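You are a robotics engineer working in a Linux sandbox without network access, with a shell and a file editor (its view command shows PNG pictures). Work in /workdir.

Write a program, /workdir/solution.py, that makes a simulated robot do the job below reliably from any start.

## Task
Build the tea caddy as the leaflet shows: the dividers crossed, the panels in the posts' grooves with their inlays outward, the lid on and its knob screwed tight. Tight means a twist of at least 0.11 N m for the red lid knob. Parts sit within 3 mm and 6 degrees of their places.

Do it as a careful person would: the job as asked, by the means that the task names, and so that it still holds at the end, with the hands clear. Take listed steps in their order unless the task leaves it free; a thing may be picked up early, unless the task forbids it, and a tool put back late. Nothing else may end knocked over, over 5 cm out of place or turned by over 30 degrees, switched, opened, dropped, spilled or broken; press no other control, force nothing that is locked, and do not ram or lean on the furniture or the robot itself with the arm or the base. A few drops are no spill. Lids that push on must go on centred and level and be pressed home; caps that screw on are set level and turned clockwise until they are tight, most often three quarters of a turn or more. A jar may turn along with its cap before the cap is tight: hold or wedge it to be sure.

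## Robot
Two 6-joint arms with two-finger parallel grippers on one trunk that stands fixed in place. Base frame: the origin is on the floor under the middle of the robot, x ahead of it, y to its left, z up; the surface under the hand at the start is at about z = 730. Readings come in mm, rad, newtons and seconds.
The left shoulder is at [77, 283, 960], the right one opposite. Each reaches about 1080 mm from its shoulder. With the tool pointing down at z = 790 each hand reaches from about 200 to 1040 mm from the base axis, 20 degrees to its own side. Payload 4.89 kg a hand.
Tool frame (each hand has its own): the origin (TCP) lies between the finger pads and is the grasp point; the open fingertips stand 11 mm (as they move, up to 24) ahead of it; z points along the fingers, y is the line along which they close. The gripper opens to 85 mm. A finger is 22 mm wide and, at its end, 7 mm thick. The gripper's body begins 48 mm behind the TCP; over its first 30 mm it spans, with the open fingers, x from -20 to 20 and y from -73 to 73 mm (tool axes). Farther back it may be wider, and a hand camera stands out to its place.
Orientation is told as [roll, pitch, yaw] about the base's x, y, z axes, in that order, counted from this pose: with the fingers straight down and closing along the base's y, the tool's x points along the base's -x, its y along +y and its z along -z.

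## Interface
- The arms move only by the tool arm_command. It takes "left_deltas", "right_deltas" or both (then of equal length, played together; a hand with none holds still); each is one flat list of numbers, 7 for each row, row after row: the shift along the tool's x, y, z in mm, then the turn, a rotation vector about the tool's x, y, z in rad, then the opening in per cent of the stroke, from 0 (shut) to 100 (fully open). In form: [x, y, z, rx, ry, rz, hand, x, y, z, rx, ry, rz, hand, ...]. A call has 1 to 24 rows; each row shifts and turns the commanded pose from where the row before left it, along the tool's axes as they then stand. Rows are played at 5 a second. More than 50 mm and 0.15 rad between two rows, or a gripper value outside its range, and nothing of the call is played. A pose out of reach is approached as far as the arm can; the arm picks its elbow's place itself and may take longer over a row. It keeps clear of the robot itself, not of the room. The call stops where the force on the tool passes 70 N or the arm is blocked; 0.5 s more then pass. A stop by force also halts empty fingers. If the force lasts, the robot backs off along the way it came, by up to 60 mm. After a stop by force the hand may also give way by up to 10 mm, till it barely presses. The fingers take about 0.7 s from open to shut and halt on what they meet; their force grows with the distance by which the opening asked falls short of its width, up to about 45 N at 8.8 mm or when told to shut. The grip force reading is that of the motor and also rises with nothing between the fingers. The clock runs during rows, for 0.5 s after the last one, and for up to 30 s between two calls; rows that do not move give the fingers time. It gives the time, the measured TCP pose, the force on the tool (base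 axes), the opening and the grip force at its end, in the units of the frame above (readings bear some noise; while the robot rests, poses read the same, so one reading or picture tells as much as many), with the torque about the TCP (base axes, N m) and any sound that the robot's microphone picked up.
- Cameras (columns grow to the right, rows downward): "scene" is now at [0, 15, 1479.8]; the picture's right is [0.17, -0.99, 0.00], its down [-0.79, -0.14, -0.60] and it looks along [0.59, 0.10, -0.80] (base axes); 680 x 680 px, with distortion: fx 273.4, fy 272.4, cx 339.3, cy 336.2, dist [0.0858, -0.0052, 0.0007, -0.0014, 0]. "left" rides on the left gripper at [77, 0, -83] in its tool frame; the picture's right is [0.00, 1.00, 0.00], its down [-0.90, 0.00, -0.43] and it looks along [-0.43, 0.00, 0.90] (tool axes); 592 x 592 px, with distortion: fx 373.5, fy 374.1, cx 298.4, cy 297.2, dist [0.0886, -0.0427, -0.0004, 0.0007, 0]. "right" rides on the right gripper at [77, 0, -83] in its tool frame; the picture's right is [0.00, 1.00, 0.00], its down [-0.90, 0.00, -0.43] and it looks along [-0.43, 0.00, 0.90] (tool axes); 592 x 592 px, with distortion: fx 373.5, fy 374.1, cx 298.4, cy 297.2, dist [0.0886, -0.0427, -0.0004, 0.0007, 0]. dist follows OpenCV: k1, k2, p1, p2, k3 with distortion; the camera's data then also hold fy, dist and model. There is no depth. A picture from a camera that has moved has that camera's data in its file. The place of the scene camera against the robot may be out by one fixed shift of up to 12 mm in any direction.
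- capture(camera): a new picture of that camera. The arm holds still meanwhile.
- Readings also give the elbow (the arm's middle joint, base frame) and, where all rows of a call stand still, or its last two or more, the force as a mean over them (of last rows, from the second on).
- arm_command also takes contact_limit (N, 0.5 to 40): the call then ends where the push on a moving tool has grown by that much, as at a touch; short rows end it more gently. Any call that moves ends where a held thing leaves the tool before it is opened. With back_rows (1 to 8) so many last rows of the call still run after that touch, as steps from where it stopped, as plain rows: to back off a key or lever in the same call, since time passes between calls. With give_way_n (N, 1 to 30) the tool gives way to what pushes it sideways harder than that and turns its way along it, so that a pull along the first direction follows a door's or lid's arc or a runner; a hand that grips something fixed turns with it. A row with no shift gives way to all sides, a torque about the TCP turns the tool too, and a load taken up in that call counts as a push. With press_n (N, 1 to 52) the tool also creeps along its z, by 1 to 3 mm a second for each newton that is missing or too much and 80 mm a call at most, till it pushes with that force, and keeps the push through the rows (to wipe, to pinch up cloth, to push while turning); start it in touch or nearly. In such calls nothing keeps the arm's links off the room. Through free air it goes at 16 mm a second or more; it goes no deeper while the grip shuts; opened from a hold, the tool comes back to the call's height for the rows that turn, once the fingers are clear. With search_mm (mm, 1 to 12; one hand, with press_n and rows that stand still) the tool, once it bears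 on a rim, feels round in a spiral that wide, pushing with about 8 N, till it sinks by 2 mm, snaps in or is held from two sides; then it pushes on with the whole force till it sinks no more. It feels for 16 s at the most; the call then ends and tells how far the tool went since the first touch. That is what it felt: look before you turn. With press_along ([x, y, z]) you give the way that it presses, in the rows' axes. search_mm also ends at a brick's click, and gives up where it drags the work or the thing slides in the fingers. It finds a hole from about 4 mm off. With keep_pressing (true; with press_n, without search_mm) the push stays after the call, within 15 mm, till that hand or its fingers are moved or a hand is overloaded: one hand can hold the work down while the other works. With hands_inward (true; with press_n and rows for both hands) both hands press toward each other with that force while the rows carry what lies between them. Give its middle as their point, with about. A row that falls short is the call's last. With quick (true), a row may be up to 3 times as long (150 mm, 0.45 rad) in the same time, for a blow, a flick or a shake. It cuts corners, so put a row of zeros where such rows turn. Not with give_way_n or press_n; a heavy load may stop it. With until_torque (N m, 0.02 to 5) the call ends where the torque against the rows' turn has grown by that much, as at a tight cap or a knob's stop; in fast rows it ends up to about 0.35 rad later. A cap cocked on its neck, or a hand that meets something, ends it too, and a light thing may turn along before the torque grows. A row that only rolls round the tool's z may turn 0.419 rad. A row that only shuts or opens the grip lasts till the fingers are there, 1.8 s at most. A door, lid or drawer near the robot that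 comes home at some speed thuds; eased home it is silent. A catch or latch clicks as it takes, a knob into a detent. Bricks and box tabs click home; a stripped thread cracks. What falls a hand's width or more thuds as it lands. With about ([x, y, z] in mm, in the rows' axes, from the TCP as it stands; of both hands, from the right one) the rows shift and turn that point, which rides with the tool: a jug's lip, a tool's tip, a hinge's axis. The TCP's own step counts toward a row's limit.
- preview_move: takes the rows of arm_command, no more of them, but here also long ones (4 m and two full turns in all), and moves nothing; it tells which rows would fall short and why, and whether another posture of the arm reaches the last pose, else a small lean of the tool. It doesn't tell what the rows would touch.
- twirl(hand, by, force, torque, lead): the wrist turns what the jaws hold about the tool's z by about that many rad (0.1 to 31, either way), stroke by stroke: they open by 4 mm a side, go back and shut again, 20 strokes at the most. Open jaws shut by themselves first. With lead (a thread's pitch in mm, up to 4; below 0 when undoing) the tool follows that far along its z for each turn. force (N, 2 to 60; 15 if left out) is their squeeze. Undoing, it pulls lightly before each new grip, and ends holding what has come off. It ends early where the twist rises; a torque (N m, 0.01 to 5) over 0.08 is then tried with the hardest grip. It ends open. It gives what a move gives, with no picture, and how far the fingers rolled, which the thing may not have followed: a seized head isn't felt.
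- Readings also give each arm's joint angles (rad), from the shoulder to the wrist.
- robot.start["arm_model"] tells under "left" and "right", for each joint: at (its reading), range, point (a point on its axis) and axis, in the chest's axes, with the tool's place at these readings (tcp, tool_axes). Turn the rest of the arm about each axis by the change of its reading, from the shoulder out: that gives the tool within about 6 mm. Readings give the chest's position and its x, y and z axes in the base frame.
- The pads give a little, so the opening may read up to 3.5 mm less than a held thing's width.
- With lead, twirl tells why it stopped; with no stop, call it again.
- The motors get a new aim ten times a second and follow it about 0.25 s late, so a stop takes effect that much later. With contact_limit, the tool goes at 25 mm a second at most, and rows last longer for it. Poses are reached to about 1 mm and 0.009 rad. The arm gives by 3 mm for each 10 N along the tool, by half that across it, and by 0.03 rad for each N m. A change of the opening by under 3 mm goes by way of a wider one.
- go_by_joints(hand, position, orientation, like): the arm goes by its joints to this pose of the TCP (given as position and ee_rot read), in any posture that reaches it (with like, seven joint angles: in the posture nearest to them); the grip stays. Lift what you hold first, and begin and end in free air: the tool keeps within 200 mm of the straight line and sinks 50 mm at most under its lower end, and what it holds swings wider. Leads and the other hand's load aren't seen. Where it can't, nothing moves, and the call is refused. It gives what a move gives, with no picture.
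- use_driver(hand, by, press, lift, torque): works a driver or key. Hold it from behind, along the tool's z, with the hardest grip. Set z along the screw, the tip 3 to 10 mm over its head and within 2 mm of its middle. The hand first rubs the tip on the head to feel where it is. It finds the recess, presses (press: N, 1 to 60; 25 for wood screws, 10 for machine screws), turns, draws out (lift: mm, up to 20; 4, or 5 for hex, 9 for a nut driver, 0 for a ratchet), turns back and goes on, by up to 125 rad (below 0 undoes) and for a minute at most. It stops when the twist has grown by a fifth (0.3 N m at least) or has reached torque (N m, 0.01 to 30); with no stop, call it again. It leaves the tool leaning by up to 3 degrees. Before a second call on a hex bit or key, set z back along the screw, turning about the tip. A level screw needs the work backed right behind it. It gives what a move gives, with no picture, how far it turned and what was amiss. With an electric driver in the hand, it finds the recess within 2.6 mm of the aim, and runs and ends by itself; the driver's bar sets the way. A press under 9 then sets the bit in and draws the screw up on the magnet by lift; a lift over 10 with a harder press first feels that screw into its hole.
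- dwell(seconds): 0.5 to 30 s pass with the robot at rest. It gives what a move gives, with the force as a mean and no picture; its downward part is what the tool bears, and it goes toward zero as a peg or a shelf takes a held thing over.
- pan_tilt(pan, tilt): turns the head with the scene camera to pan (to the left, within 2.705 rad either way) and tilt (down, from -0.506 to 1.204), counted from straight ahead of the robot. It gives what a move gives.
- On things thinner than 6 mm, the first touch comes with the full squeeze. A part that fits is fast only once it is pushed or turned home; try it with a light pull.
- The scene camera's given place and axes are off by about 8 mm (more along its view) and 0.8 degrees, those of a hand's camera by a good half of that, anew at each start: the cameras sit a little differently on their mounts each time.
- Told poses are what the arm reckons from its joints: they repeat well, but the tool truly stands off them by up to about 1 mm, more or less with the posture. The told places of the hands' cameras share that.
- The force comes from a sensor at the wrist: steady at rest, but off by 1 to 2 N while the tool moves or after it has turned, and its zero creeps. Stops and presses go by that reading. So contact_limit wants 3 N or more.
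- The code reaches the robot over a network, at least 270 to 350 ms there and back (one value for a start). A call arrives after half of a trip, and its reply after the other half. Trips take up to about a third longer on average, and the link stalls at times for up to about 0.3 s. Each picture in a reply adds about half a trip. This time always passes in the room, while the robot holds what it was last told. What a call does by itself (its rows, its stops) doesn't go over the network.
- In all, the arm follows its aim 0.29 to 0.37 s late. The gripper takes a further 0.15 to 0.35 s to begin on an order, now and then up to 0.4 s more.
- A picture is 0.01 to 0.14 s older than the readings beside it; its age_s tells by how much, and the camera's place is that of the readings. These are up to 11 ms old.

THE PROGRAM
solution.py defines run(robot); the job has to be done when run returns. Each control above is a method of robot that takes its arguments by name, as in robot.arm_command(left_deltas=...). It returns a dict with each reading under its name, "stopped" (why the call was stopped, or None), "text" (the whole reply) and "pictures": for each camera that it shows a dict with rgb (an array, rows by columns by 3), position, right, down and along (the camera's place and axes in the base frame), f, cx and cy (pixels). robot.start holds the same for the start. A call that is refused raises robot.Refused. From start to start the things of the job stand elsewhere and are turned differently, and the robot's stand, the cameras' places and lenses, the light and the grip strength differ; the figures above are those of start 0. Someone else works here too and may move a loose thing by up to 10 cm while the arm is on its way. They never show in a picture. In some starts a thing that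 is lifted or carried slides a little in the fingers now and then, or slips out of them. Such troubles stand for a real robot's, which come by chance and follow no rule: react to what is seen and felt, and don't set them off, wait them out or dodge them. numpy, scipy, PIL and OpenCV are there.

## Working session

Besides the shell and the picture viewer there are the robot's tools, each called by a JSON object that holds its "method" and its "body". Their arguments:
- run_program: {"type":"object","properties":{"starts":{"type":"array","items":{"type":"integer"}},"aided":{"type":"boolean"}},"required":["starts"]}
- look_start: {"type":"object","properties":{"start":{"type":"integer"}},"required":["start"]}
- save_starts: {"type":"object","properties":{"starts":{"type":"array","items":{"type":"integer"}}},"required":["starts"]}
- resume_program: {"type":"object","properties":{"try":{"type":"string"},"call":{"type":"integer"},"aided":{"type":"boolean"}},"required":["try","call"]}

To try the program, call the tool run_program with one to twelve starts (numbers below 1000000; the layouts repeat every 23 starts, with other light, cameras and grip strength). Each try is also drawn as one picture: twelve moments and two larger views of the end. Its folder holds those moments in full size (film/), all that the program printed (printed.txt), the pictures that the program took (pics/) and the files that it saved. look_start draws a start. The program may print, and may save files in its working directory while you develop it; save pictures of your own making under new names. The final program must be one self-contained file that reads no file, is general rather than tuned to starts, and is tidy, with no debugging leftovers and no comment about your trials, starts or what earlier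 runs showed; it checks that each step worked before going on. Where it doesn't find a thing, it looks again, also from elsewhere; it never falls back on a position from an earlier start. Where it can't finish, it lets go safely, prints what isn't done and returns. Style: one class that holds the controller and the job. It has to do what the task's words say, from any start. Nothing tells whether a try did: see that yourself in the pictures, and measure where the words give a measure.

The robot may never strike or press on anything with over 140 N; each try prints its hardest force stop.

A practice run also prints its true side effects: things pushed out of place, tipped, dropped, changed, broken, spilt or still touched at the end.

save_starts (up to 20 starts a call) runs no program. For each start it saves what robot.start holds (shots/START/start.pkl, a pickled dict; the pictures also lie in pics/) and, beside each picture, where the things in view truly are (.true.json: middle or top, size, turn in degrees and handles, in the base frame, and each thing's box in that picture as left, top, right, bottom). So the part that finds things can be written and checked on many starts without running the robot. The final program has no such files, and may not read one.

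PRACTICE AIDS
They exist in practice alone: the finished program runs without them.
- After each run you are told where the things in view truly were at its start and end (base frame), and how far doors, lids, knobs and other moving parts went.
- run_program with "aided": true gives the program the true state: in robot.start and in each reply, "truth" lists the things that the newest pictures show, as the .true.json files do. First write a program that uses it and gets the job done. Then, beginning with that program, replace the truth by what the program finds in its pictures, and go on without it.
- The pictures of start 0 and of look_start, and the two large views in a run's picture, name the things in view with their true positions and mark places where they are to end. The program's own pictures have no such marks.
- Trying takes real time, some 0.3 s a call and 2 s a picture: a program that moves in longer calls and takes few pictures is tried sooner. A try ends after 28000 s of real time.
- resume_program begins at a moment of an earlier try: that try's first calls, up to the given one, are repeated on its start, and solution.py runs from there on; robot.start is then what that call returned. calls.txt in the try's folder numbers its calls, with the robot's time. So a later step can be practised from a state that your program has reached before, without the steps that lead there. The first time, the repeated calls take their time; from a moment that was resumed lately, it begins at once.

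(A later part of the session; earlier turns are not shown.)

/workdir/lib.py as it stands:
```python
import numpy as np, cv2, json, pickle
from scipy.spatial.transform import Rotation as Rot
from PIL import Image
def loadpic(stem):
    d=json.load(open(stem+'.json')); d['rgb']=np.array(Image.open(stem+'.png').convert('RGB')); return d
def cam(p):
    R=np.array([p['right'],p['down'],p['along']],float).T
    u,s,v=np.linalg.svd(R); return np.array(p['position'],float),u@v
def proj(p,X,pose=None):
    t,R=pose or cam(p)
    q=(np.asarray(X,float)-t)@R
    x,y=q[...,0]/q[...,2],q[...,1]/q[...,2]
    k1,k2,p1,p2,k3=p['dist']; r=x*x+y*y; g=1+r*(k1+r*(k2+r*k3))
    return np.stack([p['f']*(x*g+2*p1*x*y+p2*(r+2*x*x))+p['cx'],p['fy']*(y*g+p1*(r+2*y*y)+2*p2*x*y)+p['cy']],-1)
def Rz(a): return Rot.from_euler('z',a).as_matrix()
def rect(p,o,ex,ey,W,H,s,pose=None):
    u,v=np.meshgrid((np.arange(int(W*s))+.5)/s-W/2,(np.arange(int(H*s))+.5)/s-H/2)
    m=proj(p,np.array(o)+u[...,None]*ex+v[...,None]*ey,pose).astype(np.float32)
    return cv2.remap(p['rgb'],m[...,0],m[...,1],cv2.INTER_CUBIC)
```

```bash
cd /workdir && cat vis.py && cat exp.py && cat tab.py && cat mont.py
```

```text
from lib import *
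from dev import Rof,rad,tool,Ry,Rx
from types import SimpleNamespace as NS
def T(R=np.eye(3),p=(0,0,0)):
    M=np.eye(4);M[:3,:3]=R;M[:3,3]=p;return M
def ex(v): return T(cv2.Rodrigues(np.array(v[3:6],float))[0],v[:3])
def ap(M,X): return X@M[:3,:3].T+M[:3,3]
def load(f,gam=1.0):
    p=pickle.load(open(f,'rb')); t,R=cam(p)
    img=(p['rgb']/255.).astype(np.float32)**gam*255
    return NS(p=p,T=T(R,t),img=cv2.GaussianBlur(img,(0,0),.7),rgb=p['rgb'],hand=p.get('hand'))
def px(v,X,C): return proj(v.p,X,(C[:3,3],C[:3,:3]))
def samp(segs,counts):
    P=[];D=[]
    for (a,b),n in zip(segs,counts):
        a=np.array(a,float);b=np.array(b,float);L=np.linalg.norm(b-a);m=min(1.2/L,.3)
        s=np.linspace(m,1-m,n) if n>1 else np.array([.5]);P.append(a+s[:,None]*(b-a));D.append(np.tile((b-a)/L,(n,1)))
    return np.vstack(P),np.vstack(D)
def hidden(eye,X,boxes):
    if not len(boxes): return np.zeros(len(X),bool)
    B=np.array(boxes,float);lo=B[:,0::2]+.03;hi=B[:,1::2]-.03;d=(eye-X)[:,None,:]+1e-9
    a=(lo-X[:,None])/d;b=(hi-X[:,None])/d
    t0=np.minimum(a,b).max(2);t1=np.maximum(a,b).min(2)
    return ((t1>np.maximum(t0,0))&(t0<1)).any(1)
def match(v,X,D,C,r):
    u=px(v,X,C);t=px(v,X+D*.5,C)-u;t/=np.linalg.norm(t,axis=1)[:,None]+1e-9;n=np.c_[-t[:,1],t[:,0]]
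    s=np.arange(-r-1,r+1.01,.5);prof=0
    for k in(-1,0,1):
        m=(u[:,None]+s[None,:,None]*n[:,None]+k*t[:,None]).astype(np.float32)
        prof=prof+cv2.remap(v.img,m[...,0],m[...,1],cv2.INTER_LINEAR,borderMode=cv2.BORDER_REPLICATE)/3
    g=np.linalg.norm(prof[:,2:]-prof[:,:-2],axis=2);s=s[1:-1]
    pk=(g[:,1:-1]>=g[:,:-2])&(g[:,1:-1]>=g[:,2:])
    sc=np.minimum(g[:,1:-1],40)*pk*np.exp(-.5*(s[1:-1]/(.7*r))**2);i=sc.argmax(1)+1;k=np.arange(len(X))
    a,b,c=g[k,i-1],g[k,i],g[k,i+1];off=s[i]+.25*(a-c)/(a-2*b+c-1e-6)
    w=np.clip((b-3)/10,0,1)*(sc.max(1)>0)*((u>4)&(u<587)).all(1)
    return u+np.clip(off,-r-1,r+1)[:,None]*n,n,w
def fit(views,model,x0,sig,radii=(8,5,3,2,2),say=False):
    """model(x,i)->(segs,boxes,pose,campose)"""
    x=np.array(x0,float);sig=np.array(sig,float)
    for r in radii:
        obs=[]
        for i,v in enumerate(views):
            segs,boxes,M,C=model(x,i);cnt=[max(1,int(np.linalg.norm(np.subtract(*s))/2.5)) for s in segs]
            P,D=samp(segs,cnt);eye=ap(np.linalg.inv(M),C[:3,3]);ok=~hidden(eye,P,boxes)
            if 'read' in v.p:
                rd=v.p['read'];H=T(Rof(rd[v.hand+'_ee_rot']),rd[v.hand+'_position']);g=rd[v.hand+'_finger_gap']/2;Hi=np.linalg.inv(H)
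                tip=26 if g<35 else 14
                ok&=~hidden(ap(Hi,v.T[:3,3]),ap(Hi@M,P),[[-13,13,g-1,g+16,-30,tip],[-13,13,-g-16,-g+1,-30,tip],[-22,22,g-8,75,-90,-12],[-22,22,-75,8-g,-90,-12],[-38,38,-40,40,-200,-60]])
            q,n,w=match(v,ap(M,P),D@M[:3,:3].T,C,r);obs.append((cnt,q,n,w*ok))
        def res(x):
            o=[]
            for i,v in enumerate(views):
                segs,boxes,M,C=model(x,i);cnt,q,n,w=obs[i]
                o.append(((px(v,ap(M,samp(segs,cnt)[0]),C)-q)*n).sum(1))
            return np.concatenate(o)
        W=np.concatenate([o[3] for o in obs]);e=res(x);h=sig*1e-3
        J=np.array([(res(x+np.eye(len(x))[k]*h[k])-e)/h[k] for k in range(len(x))]).T;dx=np.zeros(len(x))
        for c in(r,r/2,r/4,r/4):
            w=W/(1+((e+J@dx)/c)**2)**2/.5**2
            A=J.T@(J*w[:,None])+np.diag(sig**-2);dx=np.linalg.solve(A,-J.T@(w*e)-(x-x0)/sig**2)
        x=x+dx;e=e+J@dx
        if say:print(r,'inl',(W*(abs(e)<1)).sum()/W.sum(),'rms',np.sqrt((W*e*e*(abs(e)<1)).sum()/(W*(abs(e)<1)).sum()))
    return x,np.sqrt(np.diag(np.linalg.inv(A)))
def draw(v,segs,boxes,M,C,s=3,crop=True):
    im=cv2.resize(cv2.convertScaleAbs(v.rgb,alpha=1.5),None,fx=s,fy=s,interpolation=cv2.INTER_CUBIC)
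    P,D=samp(segs,[max(1,int(np.linalg.norm(np.subtract(*g))/1.5)) for g in segs]);P=P[~hidden(ap(np.linalg.inv(M),C[:3,3]),P,boxes)]
    u=(px(v,ap(M,P),C)+.5)*s-.5
    for a in u: cv2.circle(im,tuple(np.round(a).astype(int)),1,(0,255,255),-1)
    if crop:
        lo=np.maximum(u.min(0)-30,0).astype(int);hi=(u.max(0)+30).astype(int);im=im[lo[1]:hi[1],lo[0]:hi[0]]
    return im
def sheet(ims,f,cols=3,size=520):
    M=np.zeros((size*((len(ims)+cols-1)//cols),size*cols,3),np.uint8)
    for i,im in enumerate(ims):
        k=size/max(im.shape[:2]);im=cv2.resize(im,None,fx=k,fy=k,interpolation=cv2.INTER_AREA)[:size,:size]
        M[i//cols*size:i//cols*size+im.shape[0],i%cols*size:i%cols*size+im.shape[1]]=im
    Image.fromarray(M).save(f)
def loop(pts,z): return [((*pts[i],z),(*pts[(i+1)%len(pts)],z)) for i in range(len(pts))]
def rc(x0,x1,y0,y1): return [(x0,y0),(x1,y0),(x1,y1),(x0,y1)]
def prism(pts,z0,z1): return loop(pts,z0)+loop(pts,z1)+[((*p,z0),(*p,z1)) for p in pts]
def bx(b): return prism(rc(*b[:4]),*b[4:])
def basesegs(half=80,hp=60,hs=6.25,pi=16.25,pj=21.75,po=48,ph=5):
    segs=loop(rc(-half,half,-half,half),0);boxes=[[-half,half,-half,half,-16,0]]
    for a in(-1,1):
        for b in(-1,1): segs+=loop(rc(a*hp-hs,a*hp+hs,b*hp-hs,b*hp+hs),0)
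    S=[(-po,-pj),(-pi,pi),(pj,po)]
    for a in S:
        for b in S: segs+=loop(rc(*a,*b),ph)
    return segs,boxes
def calib(V,B,yaw):
    from scipy.optimize import least_squares
    U=[]
    for v in V:
        f=v.img; m=((f[...,1]>1.08*f[...,0])&(f[...,1]>1.12*f[...,2])).astype(np.uint8)
        m=cv2.morphologyEx(cv2.morphologyEx(m,cv2.MORPH_OPEN,np.ones((5,5))),cv2.MORPH_CLOSE,np.ones((21,21)))
        n,l,st,ce=cv2.connectedComponentsWithStats(m);k=1+st[1:,4].argmax()
        c=cv2.findContours((l==k).astype(np.uint8),0,1)[0][0];q=cv2.approxPolyDP(cv2.convexHull(c),20,True)[:,0].astype(float)
        h=np.c_[q,np.ones(len(q))];z=np.cross(np.cross(h[0],h[2]),np.cross(h[1],h[3]));U.append(z[:2]/z[2])
    r=least_squares(lambda x:np.r_[np.concatenate([px(v,np.r_[x[:2],760],v.T@ex([*x[2:5],0,0,0]))-u for v,u in zip(V,U)]),x[2:5]/5],[*B[:2],0,0,0])
    bs=basesegs();n=len(V)
    def model(x,i): return *bs,T(Rz(x[3]),x[:3]),V[i].T@ex(x[10+6*i:16+6*i])@ex(x[4:10])
    x,sd=fit(V,model,[*r.x[:2],755,rad(yaw),*r.x[2:5],0,0,0]+[0]*6*n,[3,3,3,.02]+[5]*3+[.01]*3+([.3]*3+[.001]*3)*n,(5,3,2,2),True)
    print(x[:3],np.degrees(x[3]),x[4:7],x[7:10]*1000)
    return T(Rz(x[3]),x[:3]),ex(x[4:10])
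def run(robot):
    c=C(robot); L='left'; Rr='right'
    B=np.array([739.3,194.2,0]); Q=Rz(rad(-134.95))
    def b(x,y,z): return B+Q@np.array([x,y,z])
    def st(tag):
        r=c.last;print('  ',tag,np.round(Q.T@(r['left_position']-B),1),'F',r['left_force'],'T',r['left_wrist_torque'],'gap',r['left_finger_gap'],r['stopped'],[l for l in r['text'].split('\n') if not l.startswith(('left_','right_','time','chest','head','left joints','stopped'))])
    def mv(p,R,**k): c.move(L,p,R,say=False,**k)
    def fine(p,R):
        for k in range(3):
            mv(p+[0,0,3],R);mv(p,R)
            if np.linalg.norm(c.pose(L)[0]-p)<.5:break
    def vert(dz,n,**k):
        R=c.pose(L)[1];c.cmd(L,[[*(R.T@[0,0,dz/n]),0,0,0,c.g[L]]]*n,**k)
    def put(p,R,depth,name,press=15,op=20):
        mv([*p[:2],900],R);fine(p+[0,0,depth+3],R);st('hover');c.snap(L,name+'_hover')
        vert(-depth-6,int((depth+6)/2.5),contact_limit=5);st('down (want %.1f)'%p[2])
        down=list(c.pose(L)[1].T@[0,0,-1.])
        if c.pose(L)[0][2]>p[2]+2:
            c.cmd(L,[[0]*6+[c.g[L]]]*3,press_n=press,search_mm=3,press_along=down);st('search')
        else: c.cmd(L,[[0]*6+[c.g[L]]]*6,press_n=press,press_along=down);st('press')
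        vert(5,2,contact_limit=8);st('up5')
        vert(3,2,contact_limit=5);st('up3')
        vert(-12,5,contact_limit=5);st('down again')
        c.grip(L,op);vert(70,2)
        t=c.snap(L,name+'_after')['truth']
        for t in t:
            q=Q.T@(t['centre']-B)
            if abs(q[:2]).max()<80 and 'base' not in t['name'] and 'board' not in t['name']:print('     ',t['name'],np.round(q,1),t['yaw'],t['tilt'])
    def get(p,R,op,name):
        mv([*p[:2],900],R);c.grip(L,op);fine(p+[0,0,35],R);vert(-35,7,contact_limit=6);st('at grasp');c.grip(L,0);st('gripped');vert(20,4);st('lifted');vert(60,2);c.snap(L,name+'_held')
    c.move(Rr,[550,-350,1050],R0)
    for k in range(2):
        y=-65+68*k;R=tool(45,[0,20][k]);dx=[0,20][k]
        get(b(-325+dx,y,786),R,20,'d%d'%k);put(b(dx,[-19,19][k],802),R,5,'d%d'%k)
    for k in range(2):
        y=71+68*k;R=tool(45,25)
        get(b(-325+42,y,787),R,20,'d%d'%(k+2));put(b([19,-19][k],-42,803),tool(-45,25),40,'d%d'%(k+2))
    P=[(632,304,730,-64),(858,64,739,-118),(522,-58,739,-74),(467,-25,739,35)]
    for k,(x,y,z,yaw) in enumerate(P):
        a=(yaw+45)%90-45;get(np.array([x,y,z+69.]),tool(a),40,'p%d'%k)
        cx,cy=[(-60,-60),(60,-60),(60,60),(-60,60)][k];ty=wrap(rad(-135+90*k+a-yaw))
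        put(b(cx+[0,1,0,2][k],cy,745+69),tool(np.degrees(ty)),10,'p%d'%k,op=34)
    for k in range(4):
        ty=[45,135,-45,45][k];g=[45,45,45,-135][k]
        mv(b(-100,0,900),tool(g))
        get(b(-185,-65+68*k,802),tool(g,[0,0,10,0][k]) if k<3 else tool(45,12),20,'w%d'%k)
        cx,cy=[(0,-60),(60,0),(-60,0),(0,60)][k]
        put(b(cx,cy,818),tool(ty,[0,0,10,0][k]) if k<3 else tool(-135,12),56,'w%d'%k,op=18)
    c.grip(L,85);t=[t for t in c.snap('scene','sc')['truth'] if 'veneer' in t['name']][0];print(t)
    get(np.array([*t['centre'][:2],779.]),tool(t['yaw']),60,'lid');put(b(0,0,779+65),tool(45),7,'lid',op=70)
    mv([437,-106,900],tool(0));get(np.array([437,-106,765.]),tool(0),50,'knob')
    mv(b(0,0,920),tool(0));fine(b(0,0,831+35+11),tool(0));c.snap(L,'knob_hover');vert(-14,6,contact_limit=5);st('down')
    for k in range(2):
        c.last=robot.twirl(hand=L,by=20,force=20,torque=.15,lead=1.0);st('twirl')
    c.g[L]=100;vert(60,2);c.snap(L,'end')
import json,glob,sys
for s in range(26):
    T={}
    for c in ['scene','left','right']:
        for t in json.load(open(f'shots/{s}/pics/000_{c}.true.json'))['things']:
            T[(t['name'],tuple(t['centre']))]=t
    print('start',s)
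    for n in sorted(set(k[0] for k in T)):
        L=[t for k,t in T.items() if k[0]==n]
        print('   ',n[:14].ljust(14),' | '.join('%d,%d,%d y%d t%d'%(*t['centre'],t['yaw'],t['tilt']) for t in L), L[0]['size'] if s==0 or 'leaf' in n else '')
import sys
from PIL import Image
def mont(files,out,cols=2,scale=1.0):
    ims=[Image.open(f).convert('RGB') for f in files]
    w,h=[int(v*scale) for v in ims[0].size]
    M=Image.new('RGB',(w*cols,h*((len(ims)+cols-1)//cols)))
    for i,im in enumerate(ims): M.paste(im.resize((w,h),Image.LANCZOS),((i%cols)*w,(i//cols)*h))
    M.save(out)
if __name__=='__main__':
    mont(sys.argv[4:],sys.argv[1],int(sys.argv[2]),float(sys.argv[3]))
```

```bash
cd /workdir && cat runs/009_start4/printed.txt | cut -c1-260 | head -230; ls runs/009_start4; ls -la --time-style=full-iso runs/009_start4 | head -70
```

```text
right to [ 550. -350. 1050.] err [-0.3 -0.3 -0.3] [ 0.003 -0.005  0.002] d 502 rho 0.13 F [0.3, 0.1, 0.2] None
grip 20 20.1 0.1 [0.7, -1.2, -1.3] None
   at grasp [-324.3  -65.4  786.5] F [-0.5, 0.1, 0.3] T [-0.02, -0.05, 0.03] gap 20.1 None []
grip 0 4.7 34.4 [-0.5, -0.6, 0.4] None
   gripped [-324.3  -65.1  785.6] F [-0.5, -0.6, 0.4] T [0.11, -0.05, 0.01] gap 4.7 None []
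   lifted [-324.3  -65.2  806.4] F [-0.3, -0.4, 0.2] T [0.09, -0.07, -0.02] gap 4.7 None []
   hover [ 1.00e-01 -1.88e+01  8.10e+02] F [0.0, -1.1, 0.8] T [0.17, 0.01, 0.02] gap 4.7 None []
   down (want 802.0) [ 1.000e-01 -1.900e+01  8.015e+02] F [-0.3, -0.2, -0.4] T [0.0, -0.05, 0.0] gap 4.7 stopped in row 4 (left hand): the force on the tool changed by as much as was asked; the commanded pose now lies on the row's line, as far along as the too
   press [-1.000e-01 -1.860e+01  8.014e+02] F [-4.7, 0.7, 16.0] T [0.05, 0.2, 0.01] gap 4.7 None []
   up5 [-2.000e-01 -1.850e+01  8.014e+02] F [-1.7, 0.5, 6.5] T [0.0, 0.07, 0.01] gap 4.7 None []
   up3 [-2.000e-01 -1.860e+01  8.015e+02] F [-0.3, 0.2, 0.2] T [-0.01, -0.02, -0.01] gap 4.7 None []
   down again [-2.000e-01 -1.870e+01  8.015e+02] F [0.1, 0.1, 0.8] T [-0.01, 0.03, -0.01] gap 4.7 stopped in row 3 (left hand): the force on the tool changed by as much as was asked; the commanded pose now lies on the row's line, as far along as the tool got [
grip 20 20.1 0.2 [0.2, -0.1, 0.3] None
      slotted divider [-4.00e-01 -1.92e+01  7.75e+02] -135.0 0
grip 20 20.1 0.1 [0.8, 1.6, 0.0] None
   at grasp [-304.6    2.8  786.5] F [1.1, -0.2, 0.6] T [0.01, 0.17, 0.04] gap 20.1 None []
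grip 0 4.7 34.4 [1.0, 0.0, 0.4] None
   gripped [-304.8    2.8  786.4] F [1.0, 0.0, 0.4] T [0.0, 0.15, 0.03] gap 4.7 None []
   lifted [-304.7    2.7  806. ] F [0.5, 0.2, -1.0] T [-0.02, 0.02, -0.04] gap 4.7 None []
   hover [ 19.6  19.  809.7] F [0.9, 0.1, 0.0] T [-0.02, 0.1, 0.02] gap 4.7 None []
   down (want 802.0) [ 19.   19.6 802.1] F [-0.8, -0.1, 0.9] T [0.06, -0.13, -0.03] gap 4.7 stopped in row 4 (left hand): the force on the tool changed by as much as was asked; the commanded pose now lies on the row's line, as far along as the tool got []
   press [ 19.1  19.8 801.9] F [-1.6, 1.9, 15.6] T [0.04, -0.02, -0.01] gap 4.7 None []
   up5 [ 19.   19.9 802. ] F [-0.5, 1.0, 6.5] T [-0.04, 0.19, 0.05] gap 4.7 None []
   up3 [ 19.3  19.7 802.1] F [-0.8, 0.1, 0.3] T [-0.04, -0.04, -0.03] gap 4.7 None []
   down again [ 19.2  19.7 802.1] F [-0.1, -0.1, 0.0] T [0.01, -0.03, 0.0] gap 4.7 stopped in row 3 (left hand): the force on the tool changed by as much as was asked; the commanded pose now lies on the row's line, as far along as the tool got []
grip 20 20.1 0.0 [-0.1, -0.2, -0.1] None
      slotted divider [-4.00e-01 -1.92e+01  7.75e+02] -135.0 0
      slotted divider [ -1.   18.3 775. ] -135.0 0
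grip 20 20.1 0.0 [0.5, 0.0, 0.3] None
   at grasp [-283.5   70.5  787.3] F [-0.3, 0.5, -0.3] T [-0.05, -0.03, -0.05] gap 20.1 None []
grip 0 4.7 34.1 [0.2, 0.7, -0.4] None
   gripped [-283.4   70.6  787.4] F [0.2, 0.7, -0.4] T [-0.07, 0.03, -0.02] gap 4.7 None []
   lifted [-283.4   71.   806.7] F [-0.4, 0.7, -1.1] T [-0.05, -0.09, -0.06] gap 4.7 None []
   hover [ 18.8 -42.  846.2] F [-3.2, 2.0, 1.3] T [-0.23, -0.4, -0.07] gap 4.7 None []
   down (want 803.0) [ 18.8 -41.7 823. ] F [0.3, -0.1, 2.0] T [0.03, -0.01, 0.01] gap 4.7 stopped in row 12 (left hand): the force on the tool changed by as much as was asked; the commanded pose now lies on the row's line, as far along as the tool got []
   search [ 20. -44. 822.] F [0.4, -0.4, 7.4] T [-0.11, -0.15, 0.02] gap 4.7 None ['the left tool went since the first touch: [-2.6, 0.8, -0.7]']
   up5 [ 20.6 -44.7 823.2] F [1.2, -0.7, 0.5] T [-0.06, 0.06, 0.0] gap 4.7 None []
   up3 [ 20.8 -44.6 826.1] F [-0.3, -0.2, -0.4] T [0.01, -0.04, -0.01] gap 4.7 None []
   down again [ 20.7 -44.1 822.3] F [-0.3, 0.1, 0.9] T [0.03, -0.09, 0.03] gap 4.7 stopped in row 5 (left hand): the force on the tool changed by as much as was asked; the commanded pose now lies on the row's line, as far along as the tool got []
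grip 20 20.1 0.0 [-0.4, 0.2, -0.6] None
      slotted divider [ -1.1 -21.3 775. ] -135.0 2
      slotted divider [  1.8  22.6 775. ] -135.0 16
      slotted divider [ 20.9  -2.2 795. ] 135.0 180
grip 20 20.1 0.2 [2.2, -1.0, -2.1] None
   at grasp [-280.7  135.2  789.5] F [0.3, 1.4, 0.8] T [-0.24, 0.08, -0.04] gap 20.1 None []
grip 0 5.3 34.1 [2.8, -1.4, 2.3] None
   gripped [-280.5  136.9  789.6] F [2.8, -1.4, 2.3] T [-0.2, -0.01, -0.1] gap 5.3 None []
   lifted [-280.9  135.3  809.3] F [0.1, 0.0, 0.6] T [-0.04, 0.02, -0.01] gap 4.7 None []
   hover [-19.2 -42.1 846.7] F [-2.2, 2.8, 2.9] T [-0.33, -0.29, -0.16] gap 4.7 None []
   down (want 803.0) [-19.3 -41.7 846.7] F [-0.4, 0.3, 1.6] T [-0.04, -0.07, 0.02] gap 4.7 stopped in row 3 (left hand): the force on the tool changed by as much as was asked; the commanded pose now lies on the row's line, as far along as the tool got []
   search [-21.  -42.5 845.5] F [-2.6, -2.2, 9.2] T [-0.21, -0.08, -0.06] gap 4.7 None ['the left tool went since the first touch: [0.6, 2.0, -0.9]']
   up5 [-21.7 -43.1 846.4] F [-0.2, -0.1, -0.4] T [-0.02, -0.04, 0.01] gap 4.7 None []
   up3 [-21.6 -43.  849.8] F [-0.1, 0.3, -0.7] T [-0.05, -0.02, -0.01] gap 4.7 None []
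   down again [-21.4 -43.  845.3] F [0.1, 0.5, 1.6] T [-0.06, -0.01, 0.0] gap 4.7 stopped in row 5 (left hand): the force on the tool changed by as much as was asked; the commanded pose now lies on the row's line, as far along as the tool got []
grip 20 20.1 0.0 [0.5, 0.8, 1.5] None
      slotted divider [ -6.  -20.6 775. ] -135.0 1
      slotted divider [-3.00e-01  2.33e+01  7.75e+02] -135.0 17
      slotted divider [ 18.   -2.2 795. ] 131.0 179
      slotted divider [-20.8  12.7 802. ] 131.0 154
grip 40 40.0 0.1 [1.5, -2.6, -1.0] None
   at grasp [  -1.3 -153.7  798.5] F [-0.2, 0.4, -0.5] T [-0.05, -0.03, 0.02] gap 40.0 None []
grip 0 22.0 37.0 [-0.2, 0.1, -0.3] None
   gripped [  -1.3 -153.7  798.6] F [-0.2, 0.1, -0.3] T [-0.03, -0.05, 0.01] gap 22.0 None []
   lifted [  -1.2 -153.8  818.4] F [0.2, 0.4, -1.3] T [-0.03, 0.03, -0.05] gap 22.0 None []
   hover [-59.5 -59.7 826.8] F [-2.1, 3.1, 1.0] T [-0.45, -0.34, -0.11] gap 22.0 None []
   down (want 814.0) [-59.4 -59.8 823.6] F [-0.1, -0.4, 1.0] T [0.07, 0.0, 0.0] gap 22.0 stopped in row 3 (left hand): the force on the tool changed by as much as was asked; the commanded pose now lies on the row's line, as far along as the tool got []
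   search [-59.2 -62.3 813.5] F [-0.1, 0.0, 1.0] T [0.01, -0.02, 0.01] gap 22.0 stopped in row 3 (left hand): it sank and bears again, or is held from two sides; the commanded pose is now the measured one ['the left tool went since the first touch: [-2.0, 1.4,
   up5 [-59.1 -62.4 818.7] F [-0.2, -0.5, -0.6] T [0.09, -0.05, -0.02] gap 22.0 None []
   up3 [-59.  -62.2 821.7] F [0.4, 0.2, -0.4] T [-0.03, 0.08, 0.0] gap 22.0 None []
   down again [-59.1 -62.4 813.6] F [0.6, -0.5, 0.8] T [0.08, 0.02, 0.02] gap 22.0 stopped in row 5 (left hand): the force on the tool changed by as much as was asked; the commanded pose now lies on the row's line, as far along as the tool got []
grip 34 34.1 0.2 [0.2, -0.4, 0.4] None
      slotted divider [ -6.  -20.6 775. ] -135.0 2
      grooved corner post [-59.1 -60.8 778. ] -135.0 0
      slotted divider [4.00e-01 2.40e+01 7.75e+02] -135.0 18
      slotted divider [ 18.   -2.2 795. ] 132.0 179
      slotted divider [-20.1  13.4 802. ] 131.0 155
grip 40 40.0 0.0 [0.6, -0.4, -0.7] None
   at grasp [  8.5 176.2 808.8] F [0.2, 0.4, -0.2] T [-0.05, 0.02, 0.04] gap 40.0 None []
grip 0 22.0 36.9 [0.3, -0.1, 0.1] None
   gripped [  8.5 176.2 808.9] F [0.3, -0.1, 0.1] T [0.02, 0.0, 0.04] gap 22.0 None []
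   lifted [  8.4 176.  828.5] F [0.3, -0.2, -1.3] T [0.02, 0.03, -0.01] gap 22.0 None []
   hover [ 61.2 -59.9 827.3] F [2.4, -2.7, -1.7] T [0.42, 0.36, 0.11] gap 22.0 None []
   down (want 814.0) [ 60.9 -59.9 824.6] F [-0.3, 0.4, 0.6] T [-0.04, -0.08, 0.02] gap 22.0 stopped in row 3 (left hand): the force on the tool changed by as much as was asked; the commanded pose now lies on the row's line, as far along as the tool got []
   search [ 60.2 -60.2 814.6] F [-0.4, 0.2, 0.4] T [-0.07, -0.06, 0.03] gap 22.0 stopped in row 3 (left hand): it sank and bears again, or is held from two sides; the commanded pose is now the measured one ['the left tool went since the first touch: [-0.4, 0.6
   up5 [ 60.1 -60.3 819.6] F [0.5, 0.3, -0.1] T [-0.06, 0.05, -0.01] gap 22.0 None []
   up3 [ 60.1 -60.2 822.5] F [0.3, 0.1, -0.7] T [-0.03, 0.07, -0.02] gap 22.0 None []
   down again [ 60.  -60.2 814.6] F [-0.6, -0.6, 1.3] T [0.1, -0.1, 0.02] gap 22.0 stopped in row 5 (left hand): the force on the tool changed by as much as was asked; the commanded pose now lies on the row's line, as far along as the tool got []
grip 34 34.1 0.0 [-0.7, -0.6, 0.5] None
      grooved corner post [ 61.1 -60.9 778. ] -45.0 0
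      slotted divider [ -6.  -20.6 775. ] -135.0 2
      grooved corner post [-59.1 -60.8 778. ] -135.0 0
      slotted divider [4.00e-01 2.40e+01 7.75e+02] -135.0 20
      slotted divider [ 18.   -2.2 795. ] 132.0 179
      slotted divider [-20.8  14.1 801. ] 131.0 155
grip 40 40.0 0.1 [-1.1, 0.5, 1.6] None
   at grasp [332.3  24.8 807.6] F [-0.2, -0.5, -0.6] T [0.06, -0.06, -0.02] gap 40.0 None []
grip 0 22.0 36.9 [-0.1, 0.2, -0.2] None
   gripped [332.1  24.5 807.9] F [-0.1, 0.2, -0.2] T [0.01, -0.04, -0.02] gap 22.0 None []
   lifted [332.4  24.1 827.6] F [0.3, -0.1, -1.2] T [0.02, 0.05, -0.03] gap 22.0 None []
   hover [ 60.1  59.3 826.7] F [2.4, -1.6, -2.4] T [0.26, 0.34, 0.15] gap 22.0 None []
   down (want 814.0) [ 59.7  59.9 813.9] F [0.0, -1.1, 0.5] T [0.14, 0.03, -0.01] gap 22.0 stopped in row 6 (left hand): the force on the tool changed by as much as was asked; the commanded pose now lies on the row's line, as far along as the tool got []
   press [ 59.7  60.  813.8] F [-4.1, 0.8, 15.9] T [0.14, 0.2, 0.01] gap 22.0 None []
   up5 [ 59.7  60.1 813.8] F [-1.6, 0.5, 6.0] T [0.01, 0.04, 0.0] gap 22.0 None []
   up3 [ 59.6  60.2 813.9] F [0.1, 0.3, 0.3] T [-0.06, 0.0, 0.0] gap 22.0 None []
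   down again [ 59.7  60.1 813.9] F [0.2, -0.1, 0.0] T [-0.01, -0.01, 0.0] gap 22.0 stopped in row 3 (left hand): the force on the tool changed by as much as was asked; the commanded pose now lies on the row's line, as far along as the tool got []
grip 34 34.1 0.0 [0.2, 0.0, -0.3] None
      grooved corner post [ 61.1 -60.9 778. ] -45.0 0
      slotted divider [ -6.  -20.6 775. ] -135.0 1
      grooved corner post [-59.1 -60.8 778. ] -135.0 0
      slotted divider [4.00e-01 2.54e+01 7.75e+02] -135.0 25
      grooved corner post [ 59.8  59.3 778. ] 45.0 0
      slotted divider [ 17.3  -1.5 795. ] 132.0 179
      slotted divider [-20.8  16.9 800. ] 131.0 155
grip 40 40.0 0.1 [-1.9, 2.6, 1.1] None
   at grasp [347.4 -37.5 807.5] F [0.4, -0.4, 0.6] T [0.06, 0.07, 0.01] gap 40.0 None []
grip 0 22.0 36.3 [0.3, -0.4, 0.4] None
   gripped [347.4 -37.4 807.8] F [0.3, -0.4, 0.4] T [0.07, 0.05, 0.01] gap 22.0 None []
   lifted [347.5 -37.6 828.4] F [-0.6, -0.5, -0.4] T [0.09, -0.08, 0.01] gap 22.0 None []
   hover [-58.4  60.2 827.4] F [1.9, -2.9, -1.9] T [0.44, 0.31, 0.13] gap 22.0 None []
   down (want 814.0) [-59.1  60.3 823. ] F [0.9, 0.8, 1.2] T [0.0, 0.0, -0.03] gap 22.0 stopped in row 4 (left hand): the force on the tool changed by as much as was asked; the commanded pose now lies on the row's line, as far along as the tool got []
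   search [-59.8  60.6 813.8] F [-0.1, 0.3, 1.5] T [0.0, -0.05, -0.01] gap 22.0 stopped in row 3 (left hand): it sank and bears again, or is held from two sides; the commanded pose is now the measured one ['the left tool went since the first touch: [0.6, 0.5, 
   up5 [-59.6  60.4 818.6] F [-0.1, 0.0, -0.6] T [-0.01, 0.0, -0.02] gap 22.0 None []
   up3 [-59.8  60.5 821.6] F [-0.1, -0.4, -0.2] T [0.08, -0.01, -0.01] gap 22.0 None []
   down again [-59.9  60.4 814. ] F [0.6, 0.1, 1.5] T [0.0, 0.04, -0.01] gap 22.0 stopped in row 5 (left hand): the force on the tool changed by as much as was asked; the commanded pose now lies on the row's line, as far along as the tool got []
grip 34 34.4 0.0 [0.2, 0.3, 1.2] None
      grooved corner post [ 61.1 -60.9 778. ] -45.0 0
      slotted divider [ -6.  -20.6 775. ] -135.0 0
      grooved corner post [-59.1 -60.8 778. ] -135.0 0
      slotted divider [4.00e-01 2.54e+01 7.75e+02] -135.0 26
      grooved corner post [ 59.8  59.3 778. ] 45.0 0
      slotted divider [ 17.3  -1.5 795. ] 132.0 179
      grooved corner post [-59.   59.4 778. ] 135.0 0
      slotted divider [-20.1  17.6 800. ] 132.0 155
grip 20 20.5 0.0 [-1.9, 2.0, 1.3] None
   at grasp [-185.3  -65.   802. ] F [-0.3, 0.5, -1.1] T [-0.07, -0.05, 0.03] gap 20.5 None []
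grip 0 6.8 36.6 [0.0, 0.1, -1.2] None
   gripped [-185.4  -65.   802.2] F [0.0, 0.1, -1.2] T [-0.01, -0.03, 0.0] gap 6.8 None []
   lifted [-184.8  -65.   822. ] F [0.5, -0.4, -1.4] T [0.05, 0.07, 0.0] gap 6.8 None []
   hover [-4.00e-01 -6.02e+01  8.77e+02] F [0.3, 0.5, -1.5] T [-0.08, 0.04, 0.01] gap 6.8 None []
   down (want 818.0) [-3.000e-01 -5.980e+01  8.179e+02] F [-0.5, -0.6, 1.7] T [0.05, -0.01, 0.02] gap 6.8 stopped in row 24 (left hand): the force on the tool changed by as much as was asked; the commanded pose now lies on the row's line, as far along as the t
   press [-5.000e-01 -5.930e+01  8.177e+02] F [-3.2, -0.1, 16.4] T [0.06, 0.18, 0.0] gap 6.8 None []
   up5 [-5.000e-01 -5.950e+01  8.178e+02] F [1.3, 1.4, 3.7] T [-0.22, 0.06, 0.02] gap 6.8 None []
   up3 [-4.000e-01 -5.990e+01  8.191e+02] F [0.9, -0.1, -0.7] T [0.0, 0.14, 0.0] gap 6.8 None []
   down again [-5.00e-01 -5.95e+01  8.18e+02] F [-0.4, -0.3, 0.4] T [0.02, -0.04, 0.03] gap 6.8 stopped in row 3 (left hand): the force on the tool changed by as much as was asked; the commanded pose now lies on the row's line, as far along as the tool got []
grip 18 18.0 0.1 [-0.9, -0.1, -0.2] None
      grooved corner post [ 61.1 -60.9 778. ] -45.0 0
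      inlaid side panel [ 3.00e-01 -6.09e+01  7.83e+02] -135.0 0
      slotted divider [ -6.  -19.2 775. ] -135.0 0
      grooved corner post [-59.1 -60.8 778. ] -135.0 0
      slotted divider [4.00e-01 2.68e+01 7.74e+02] -135.0 30
      grooved corner post [ 59.8  59.3 778. ] 45.0 0
      slotted divider [ 18.   -0.8 795. ] 132.0 179
      grooved corner post [-59.   59.4 778. ] 135.0 0
      slotted divider [-19.4  18.3 798. ] 133.0 152
grip 20 20.1 0.0 [-0.1, -0.2, 0.2] None
   at grasp [-185.6    3.1  801.4] F [-0.1, 0.4, 0.3] T [-0.04, -0.03, 0.03] gap 20.1 None []
grip 0 6.8 36.5 [0.5, 0.6, 0.7] None
   gripped [-185.7    3.1  801.6] F [0.5, 0.6, 0.7] T [-0.05, 0.08, 0.02] gap 6.8 None []
   lifted [-185.3    3.   821.6] F [0.1, 0.0, -1.1] T [0.02, -0.01, -0.01] gap 6.8 None []
   hover [ 6.020e+01 -3.000e-01  8.772e+02] F [2.5, -1.7, -1.7] T [0.29, 0.38, 0.11] gap 6.8 None []
   down (want 818.0) [6.000e+01 4.000e-01 8.577e+02] F [-0.3, 0.1, 1.5] T [0.0, -0.03, -0.01] gap 6.8 stopped in row 10 (left hand): the force on the tool changed by as much as was asked; the commanded pose now lies on the row's line, as far along as the tool 
   search [ 60.3  -1.8 856.8] F [-2.0, -2.3, 6.5] T [-0.07, 0.09, 0.02] gap 6.8 None ['the left tool went since the first touch: [-1.3, 1.4, -0.5]']
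   up5 [ 58.7  -2.6 857.7] F [0.3, -0.1, 0.3] T [0.03, 0.04, 0.0] gap 6.8 None []
   up3 [ 58.7  -2.5 861.6] F [0.3, 0.0, -0.3] T [-0.03, 0.06, 0.02] gap 6.8 None []
   down again [ 58.8  -2.4 857. ] F [0.2, 1.2, 0.5] T [-0.13, -0.02, 0.0] gap 6.8 stopped in row 5 (left hand): the force on the tool changed by as much as was asked; the commanded pose now lies on the row's line, as far along as the tool got []
grip 18 18.0 0.1 [-0.2, 0.6, -0.3] None
      grooved corner post [ 60.4 -61.6 778. ] -45.0 1
      inlaid side panel [-4.00e-01 -6.16e+01  7.83e+02] -135.0 1
      slotted divider [ 21.6 -18.5 775. ] -135.0 6
      grooved corner post [-59.1 -60.8 778. ] -135.0 0
      inlaid side panel [ 59.   2. 820.] -44.0 14
      slotted divider [ 26.5  33.1 769. ] -135.0 62
      grooved corner post [ 62.6  63.5 781. ] 45.0 9
      slotted divider [ 45.6   2.7 793. ] 135.0 175
      grooved corner post [-59.   59.4 778. ] 135.0 0
      slotted divider [  8.2  54.4 782. ] 135.0 165
grip 20 20.1 0.2 [-1.9, 2.4, 1.9] None
   at grasp [-184.8   70.8  801.9] F [-0.6, -0.2, -0.4] T [0.07, -0.08, 0.02] gap 20.1 None []
grip 0 6.8 36.3 [-0.6, 0.0, -0.4] None
   gripped [-184.9   70.7  801.9] F [-0.6, 0.0, -0.4] T [0.04, -0.12, 0.01] gap 6.8 None []
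   lifted [-184.8   70.7  822.2] F [-0.5, -0.6, -1.3] T [0.13, -0.09, 0.01] gap 6.8 None []
   hover [-6.000e+01  2.000e-01  8.769e+02] F [-3.0, 2.0, 0.3] T [-0.31, -0.43, -0.09] gap 6.8 None []
   down (want 818.0) [-6.020e+01  8.000e-01  8.274e+02] F [-0.2, -0.1, 1.9] T [0.07, -0.01, 0.03] gap 6.8 stopped in row 22 (left hand): the force on the tool changed by as much as was asked; the commanded pose now lies on the row's line, as far along as the t
   search [-58.8  -3.1 827.2] F [1.4, -0.2, 1.5] T [0.0, -0.05, -0.01] gap 6.8 stopped in row 3 (left hand): it sank and bears again, or is held from two sides; the commanded pose is now the measured one ['the left tool went since the first touch: [-3.6, 1.1, 
   up5 [-58.8  -3.  831.7] F [-0.1, 0.4, 0.1] T [-0.02, -0.05, -0.01] gap 6.8 None []
   up3 [-58.8  -3.  834.9] F [0.1, -0.3, -0.7] T [0.05, -0.02, 0.04] gap 6.8 None []
   down again [-58.8  -2.7 826.8] F [0.8, -0.6, 1.0] T [0.04, 0.03, 0.06] gap 6.8 stopped in row 5 (left hand): the force on the tool changed by as much as was asked; the commanded pose now lies on the row's line, as far along as the tool got []
grip 18 18.0 0.0 [0.6, -0.8, 0.1] None
      grooved corner post [ 61.1 -62.3 778. ] -45.0 2
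      inlaid side panel [  1.  -61.6 783. ] -135.0 1
      slotted divider [ 20.8 -19.2 775. ] -135.0 3
      grooved corner post [-59.1 -60.8 778. ] -135.0 0
      inlaid side panel [ 59.8   1.3 819. ] -44.0 15
      slotted divider [ 26.5  33.1 769. ] -135.0 62
      grooved corner post [ 62.6  63.5 781. ] 45.0 9
      inlaid side panel [-59.   -1.4 783. ] 135.0 0
      slotted divider [ 45.6   1.3 793. ] 135.0 175
      grooved corner post [-59.7  58.7 778. ] 137.0 0
      slotted divider [  8.2  54.4 782. ] 135.0 165
grip 20 20.1 0.0 [2.9, -2.6, -1.7] None
   at grasp [-185.4  139.4  801.9] F [1.0, -1.0, 0.4] T [0.15, 0.16, 0.06] gap 20.1 None []
grip 0 6.8 36.8 [0.9, -0.7, 0.3] None
   gripped [-185.4  139.4  802. ] F [0.9, -0.7, 0.3] T [0.1, 0.14, 0.05] gap 6.8 None []
   lifted [-185.4  139.2  821.7] F [0.0, -0.3, -0.5] T [0.08, 0.02, -0.01] gap 6.8 None []
   hover [-1.000e-01  6.010e+01  8.772e+02] F [-3.5, 3.6, 3.0] T [-0.48, -0.61, -0.05] gap 6.8 None []
   down (want 818.0) [-2.000e-01  6.060e+01  8.686e+02] F [0.2, -0.4, 1.9] T [-0.1, -0.15, 0.05] gap 6.8 stopped in row 6 (left hand): the force on the tool changed by as much as was asked; the commanded pose now lies on the row's line, as far along as the too
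   search [-3.000e-01  6.030e+01  8.628e+02] F [3.1, -3.7, 7.7] T [-0.21, -0.31, 0.05] gap 6.8 None ['the left tool went since the first touch: [-0.5, 0.6, -4.7]']
   up5 [2.000e-01 5.910e+01 8.641e+02] F [1.9, -0.5, 2.0] T [-0.17, 0.07, 0.07] gap 6.8 None []
   up3 [6.000e-01 5.900e+01 8.666e+02] F [-0.3, -0.1, -0.9] T [-0.01, -0.01, 0.0] gap 6.8 None []
   down again [7.000e-01 5.960e+01 8.649e+02] F [2.0, -1.1, 1.7] T [-0.04, 0.16, 0.02] gap 6.8 stopped in row 4 (left hand): the force on the tool changed by as much as was asked; the commanded pose now lies on the row's line, as far along as the tool got []
grip 18 18.0 0.0 [0.9, 0.2, 0.5] None
      grooved corner post [ 60.4 -61.6 778. ] -44.0 0
      inlaid side panel [  1.  -61.6 783. ] -135.0 0
      slotted divider [ 25.1 -12.1 775. ] -135.0 27
      grooved corner post [-59.8 -61.5 778. ] -135.0 0
      slotted divider [ 28.   33.1 767. ] -136.0 69
      grooved corner post [ 64.8  67.  783. ] 43.0 18
      inlaid side panel [-59.8  -2.1 783. ] 135.0 1
      slotted divider [ 44.2   4.1 793. ] 132.0 173
      grooved corner post [-60.4  59.4 778. ] 135.0 1
      inlaid side panel [ -3.8  62.2 826. ] 48.0 16
      slotted divider [  9.6  54.4 782. ] 135.0 165
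grip 85 84.9 0.1 [0.0, 0.2, 0.4] None
{'name': 'veneered caddy lid', 'centre': [694.0, -92.0, 756.0], 'size': [150.0, 150.0, 35.0], 'yaw': 48.0, 'tilt': 0, 'foot_top_z': [739.0, 774.0]}
grip 60 60.1 0.1 [4.4, -4.2, -3.1] None
   at grasp [234.4 170.  778.7] F [-0.4, 0.2, 0.2] T [-0.06, -0.04, 0.0] gap 60.1 None []
grip 0 44.0 36.4 [-0.6, 0.5, 0.5] None
   gripped [234.5 170.1 779. ] F [-0.6, 0.5, 0.5] T [-0.09, -0.07, -0.02] gap 44.0 None []
   lifted [234.6 169.9 798.8] F [-0.4, 0.4, -2.5] T [-0.07, -0.05, -0.03] gap 44.0 None []
   hover [0.000e+00 4.000e-01 8.542e+02] F [0.2, 0.1, -0.4] T [-0.12, -0.01, -0.01] gap 44.0 None []
calls.txt
d0_after.pkl
d0_after.png
d0_held.pkl
d0_held.png
d0_hover.pkl
d0_hover.png
d1_after.pkl
d1_after.png
d1_held.pkl
d1_held.png
d1_hover.pkl
d1_hover.png
d2_after.pkl
d2_after.png
d2_held.pkl
d2_held.png
d2_hover.pkl
d2_hover.png
d3_after.pkl
d3_after.png
d3_held.pkl
d3_held.png
d3_hover.pkl
d3_hover.png
end.pkl
end.png
film
film.png
knob_held.pkl
knob_held.png
knob_hover.pkl
knob_hover.png
lid_after.pkl
lid_after.png
lid_held.pkl
lid_held.png
lid_hover.pkl
lid_hover.png
p0_after.pkl
p0_after.png
p0_held.pkl
p0_held.png
p0_hover.pkl
p0_hover.png
p1_after.pkl
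p1_after.png
p1_held.pkl
p1_held.png
p1_hover.pkl
p1_hover.png
p2_after.pkl
p2_after.png
p2_held.pkl
p2_held.png
p2_hover.pkl
p2_hover.png
p3_after.pkl
p3_after.png
p3_held.pkl
p3_held.png
p3_hover.pkl
p3_hover.png
pics
printed.txt
sc.pkl
sc.png
solution.py
w0_after.pkl
w0_after.png
w0_held.pkl
w0_held.png
w0_hover.pkl
w0_hover.png
w1_after.pkl
w1_after.png
w1_held.pkl
w1_held.png
w1_hover.pkl
w1_hover.png
w2_after.pkl
w2_after.png
w2_held.pkl
w2_held.png
w2_hover.pkl
w2_hover.png
w3_after.pkl
w3_after.png
w3_held.pkl
w3_held.png
w3_hover.pkl
w3_hover.png
total 61540
drwxr-xr-x 4 agent agent    4096 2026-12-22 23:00:49.717831832 +0000 .
drwxr-xr-x 9 agent agent    4096 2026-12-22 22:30:01.293753868 +0000 ..
-rw-r--r-- 1 agent agent    8657 1970-01-01 00:00:00.000000000 +0000 calls.txt
-rw-r--r-- 1 agent agent 1057366 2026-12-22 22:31:06.474168576 +0000 d0_after.pkl
-rw-r--r-- 1 agent agent  348942 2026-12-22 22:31:06.469756617 +0000 d0_after.png
-rw-r--r-- 1 agent agent 1057366 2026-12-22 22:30:23.288324037 +0000 d0_held.pkl
-rw-r--r-- 1 agent agent  353491 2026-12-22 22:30:23.285754796 +0000 d0_held.png
-rw-r--r-- 1 agent agent 1057366 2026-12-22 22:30:40.983553523 +0000 d0_hover.pkl
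-rw-r--r-- 1 agent agent  334064 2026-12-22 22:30:40.981755542 +0000 d0_hover.png
-rw-r--r-- 1 agent agent 1057366 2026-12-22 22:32:11.488179417 +0000 d1_after.pkl
-rw-r--r-- 1 agent agent  369737 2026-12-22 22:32:11.485759359 +0000 d1_after.png
-rw-r--r-- 1 agent agent 1057609 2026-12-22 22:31:32.675001246 +0000 d1_held.pkl
-rw-r--r-- 1 agent agent  368676 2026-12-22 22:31:32.673757722 +0000 d1_held.png
-rw-r--r-- 1 agent agent 1057364 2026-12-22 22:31:44.309758213 +0000 d1_hover.pkl
-rw-r--r-- 1 agent agent  353190 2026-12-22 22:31:44.305758213 +0000 d1_hover.png
-rw-r--r-- 1 agent agent 1057366 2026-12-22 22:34:37.860837181 +0000 d2_after.pkl
-rw-r--r-- 1 agent agent  359423 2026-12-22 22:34:37.857765533 +0000 d2_after.png
-rw-r--r-- 1 agent agent 1057857 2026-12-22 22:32:45.815107770 +0000 d2_held.pkl
-rw-r--r-- 1 agent agent  372509 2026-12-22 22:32:45.813760807 +0000 d2_held.png
-rw-r--r-- 1 agent agent 1057364 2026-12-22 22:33:07.273128108 +0000 d2_hover.pkl
-rw-r--r-- 1 agent agent  353331 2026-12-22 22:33:07.269761712 +0000 d2_hover.png
-rw-r--r-- 1 agent agent 1057366 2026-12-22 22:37:07.737459351 +0000 d3_after.pkl
-rw-r--r-- 1 agent agent  372268 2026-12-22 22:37:07.733771855 +0000 d3_after.png
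-rw-r--r-- 1 agent agent 1057857 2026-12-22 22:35:12.436978492 +0000 d3_held.pkl
-rw-r--r-- 1 agent agent  360579 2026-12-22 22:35:12.433766991 +0000 d3_held.png
-rw-r--r-- 1 agent agent 1057366 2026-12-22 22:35:42.517128277 +0000 d3_hover.pkl
-rw-r--r-- 1 agent agent  356225 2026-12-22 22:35:42.513768260 +0000 d3_hover.png
-rw-r--r-- 1 agent agent 1057366 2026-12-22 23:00:06.370086715 +0000 end.pkl
-rw-r--r-- 1 agent agent  407236 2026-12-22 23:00:06.365830003 +0000 end.png
drwxr-xr-x 2 agent agent    4096 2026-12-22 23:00:49.689831830 +0000 film
-rw-r--r-- 1 agent agent 1293166 1970-01-01 00:00:00.000000000 +0000 film.png
-rw-r--r-- 1 agent agent 1057362 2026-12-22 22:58:39.394453186 +0000 knob_held.pkl
-rw-r--r-- 1 agent agent  338906 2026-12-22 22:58:39.389826335 +0000 knob_held.png
-rw-r--r-- 1 agent agent 1057366 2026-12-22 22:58:56.252447683 +0000 knob_hover.pkl
-rw-r--r-- 1 agent agent  392178 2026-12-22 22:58:56.249827046 +0000 knob_hover.png
-rw-r--r-- 1 agent agent 1057366 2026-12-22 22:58:05.537947699 +0000 lid_after.pkl
-rw-r--r-- 1 agent agent  363278 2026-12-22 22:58:05.533824907 +0000 lid_after.png
-rw-r--r-- 1 agent agent 1057372 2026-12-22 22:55:50.600412505 +0000 lid_held.pkl
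-rw-r--r-- 1 agent agent  352541 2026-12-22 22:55:50.597819215 +0000 lid_held.png
-rw-r--r-- 1 agent agent 1057366 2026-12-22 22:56:12.521738764 +0000 lid_hover.pkl
-rw-r--r-- 1 agent agent  357299 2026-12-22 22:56:12.517820140 +0000 lid_hover.png
-rw-r--r-- 1 agent agent 1057366 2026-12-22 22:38:57.635851167 +0000 p0_after.pkl
-rw-r--r-- 1 agent agent  342808 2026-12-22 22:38:57.633776490 +0000 p0_after.png
-rw-r--r-- 1 agent agent 1057366 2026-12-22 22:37:41.645785394 +0000 p0_held.pkl
-rw-r--r-- 1 agent agent  366832 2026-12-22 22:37:41.641773285 +0000 p0_held.png
-rw-r--r-- 1 agent agent 1057366 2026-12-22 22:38:09.337493341 +0000 p0_hover.pkl
-rw-r--r-- 1 agent agent  333095 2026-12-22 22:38:09.333774453 +0000 p0_hover.png
-rw-r--r-- 1 agent agent 1057366 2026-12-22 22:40:40.506486215 +0000 p1_after.pkl
-rw-r--r-- 1 agent agent  346207 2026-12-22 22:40:40.501780829 +0000 p1_after.png
-rw-r--r-- 1 agent agent 1057367 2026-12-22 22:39:35.309778079 +0000 p1_held.pkl
-rw-r--r-- 1 agent agent  385014 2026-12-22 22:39:35.305778079 +0000 p1_held.png
-rw-r--r-- 1 agent agent 1057366 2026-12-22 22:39:57.073816980 +0000 p1_hover.pkl
-rw-r--r-- 1 agent agent  326528 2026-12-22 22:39:57.069778997 +0000 p1_hover.png
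-rw-r--r-- 1 agent agent 1057366 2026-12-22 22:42:25.713340875 +0000 p2_after.pkl
-rw-r--r-- 1 agent agent  345764 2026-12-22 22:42:25.709785266 +0000 p2_after.png
-rw-r--r-- 1 agent agent 1057366 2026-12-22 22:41:12.475837112 +0000 p2_held.pkl
-rw-r--r-- 1 agent agent  352669 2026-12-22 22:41:12.473782177 +0000 p2_held.png
-rw-r--r-- 1 agent agent 1057364 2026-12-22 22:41:40.928704663 +0000 p2_hover.pkl
-rw-r--r-- 1 agent agent  337042 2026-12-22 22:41:40.925783377 +0000 p2_hover.png
-rw-r--r-- 1 agent agent 1057366 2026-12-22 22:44:19.944265979 +0000 p3_after.pkl
-rw-r--r-- 1 agent agent  354941 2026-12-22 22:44:19.941790084 +0000 p3_after.png
-rw-r--r-- 1 agent agent 1057366 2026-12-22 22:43:03.348486704 +0000 p3_held.pkl
-rw-r--r-- 1 agent agent  343971 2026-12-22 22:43:03.345786854 +0000 p3_held.png
-rw-r--r-- 1 agent agent 1057366 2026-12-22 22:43:36.071557729 +0000 p3_hover.pkl
-rw-r--r-- 1 agent agent  339375 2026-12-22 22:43:36.069788234 +0000 p3_hover.png
drwxr-xr-x 2 agent agent    4096 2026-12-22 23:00:06.186823204 +0000 pics
-rw-r--r-- 1 agent agent   23426 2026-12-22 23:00:01.980564356 +0000 printed.txt
-rw-r--r-- 1 agent agent 1393274 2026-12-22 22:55:14.230108171 +0000 sc.pkl
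-rw-r--r-- 1 agent agent  635838 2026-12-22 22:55:14.225817681 +0000 sc.png
```

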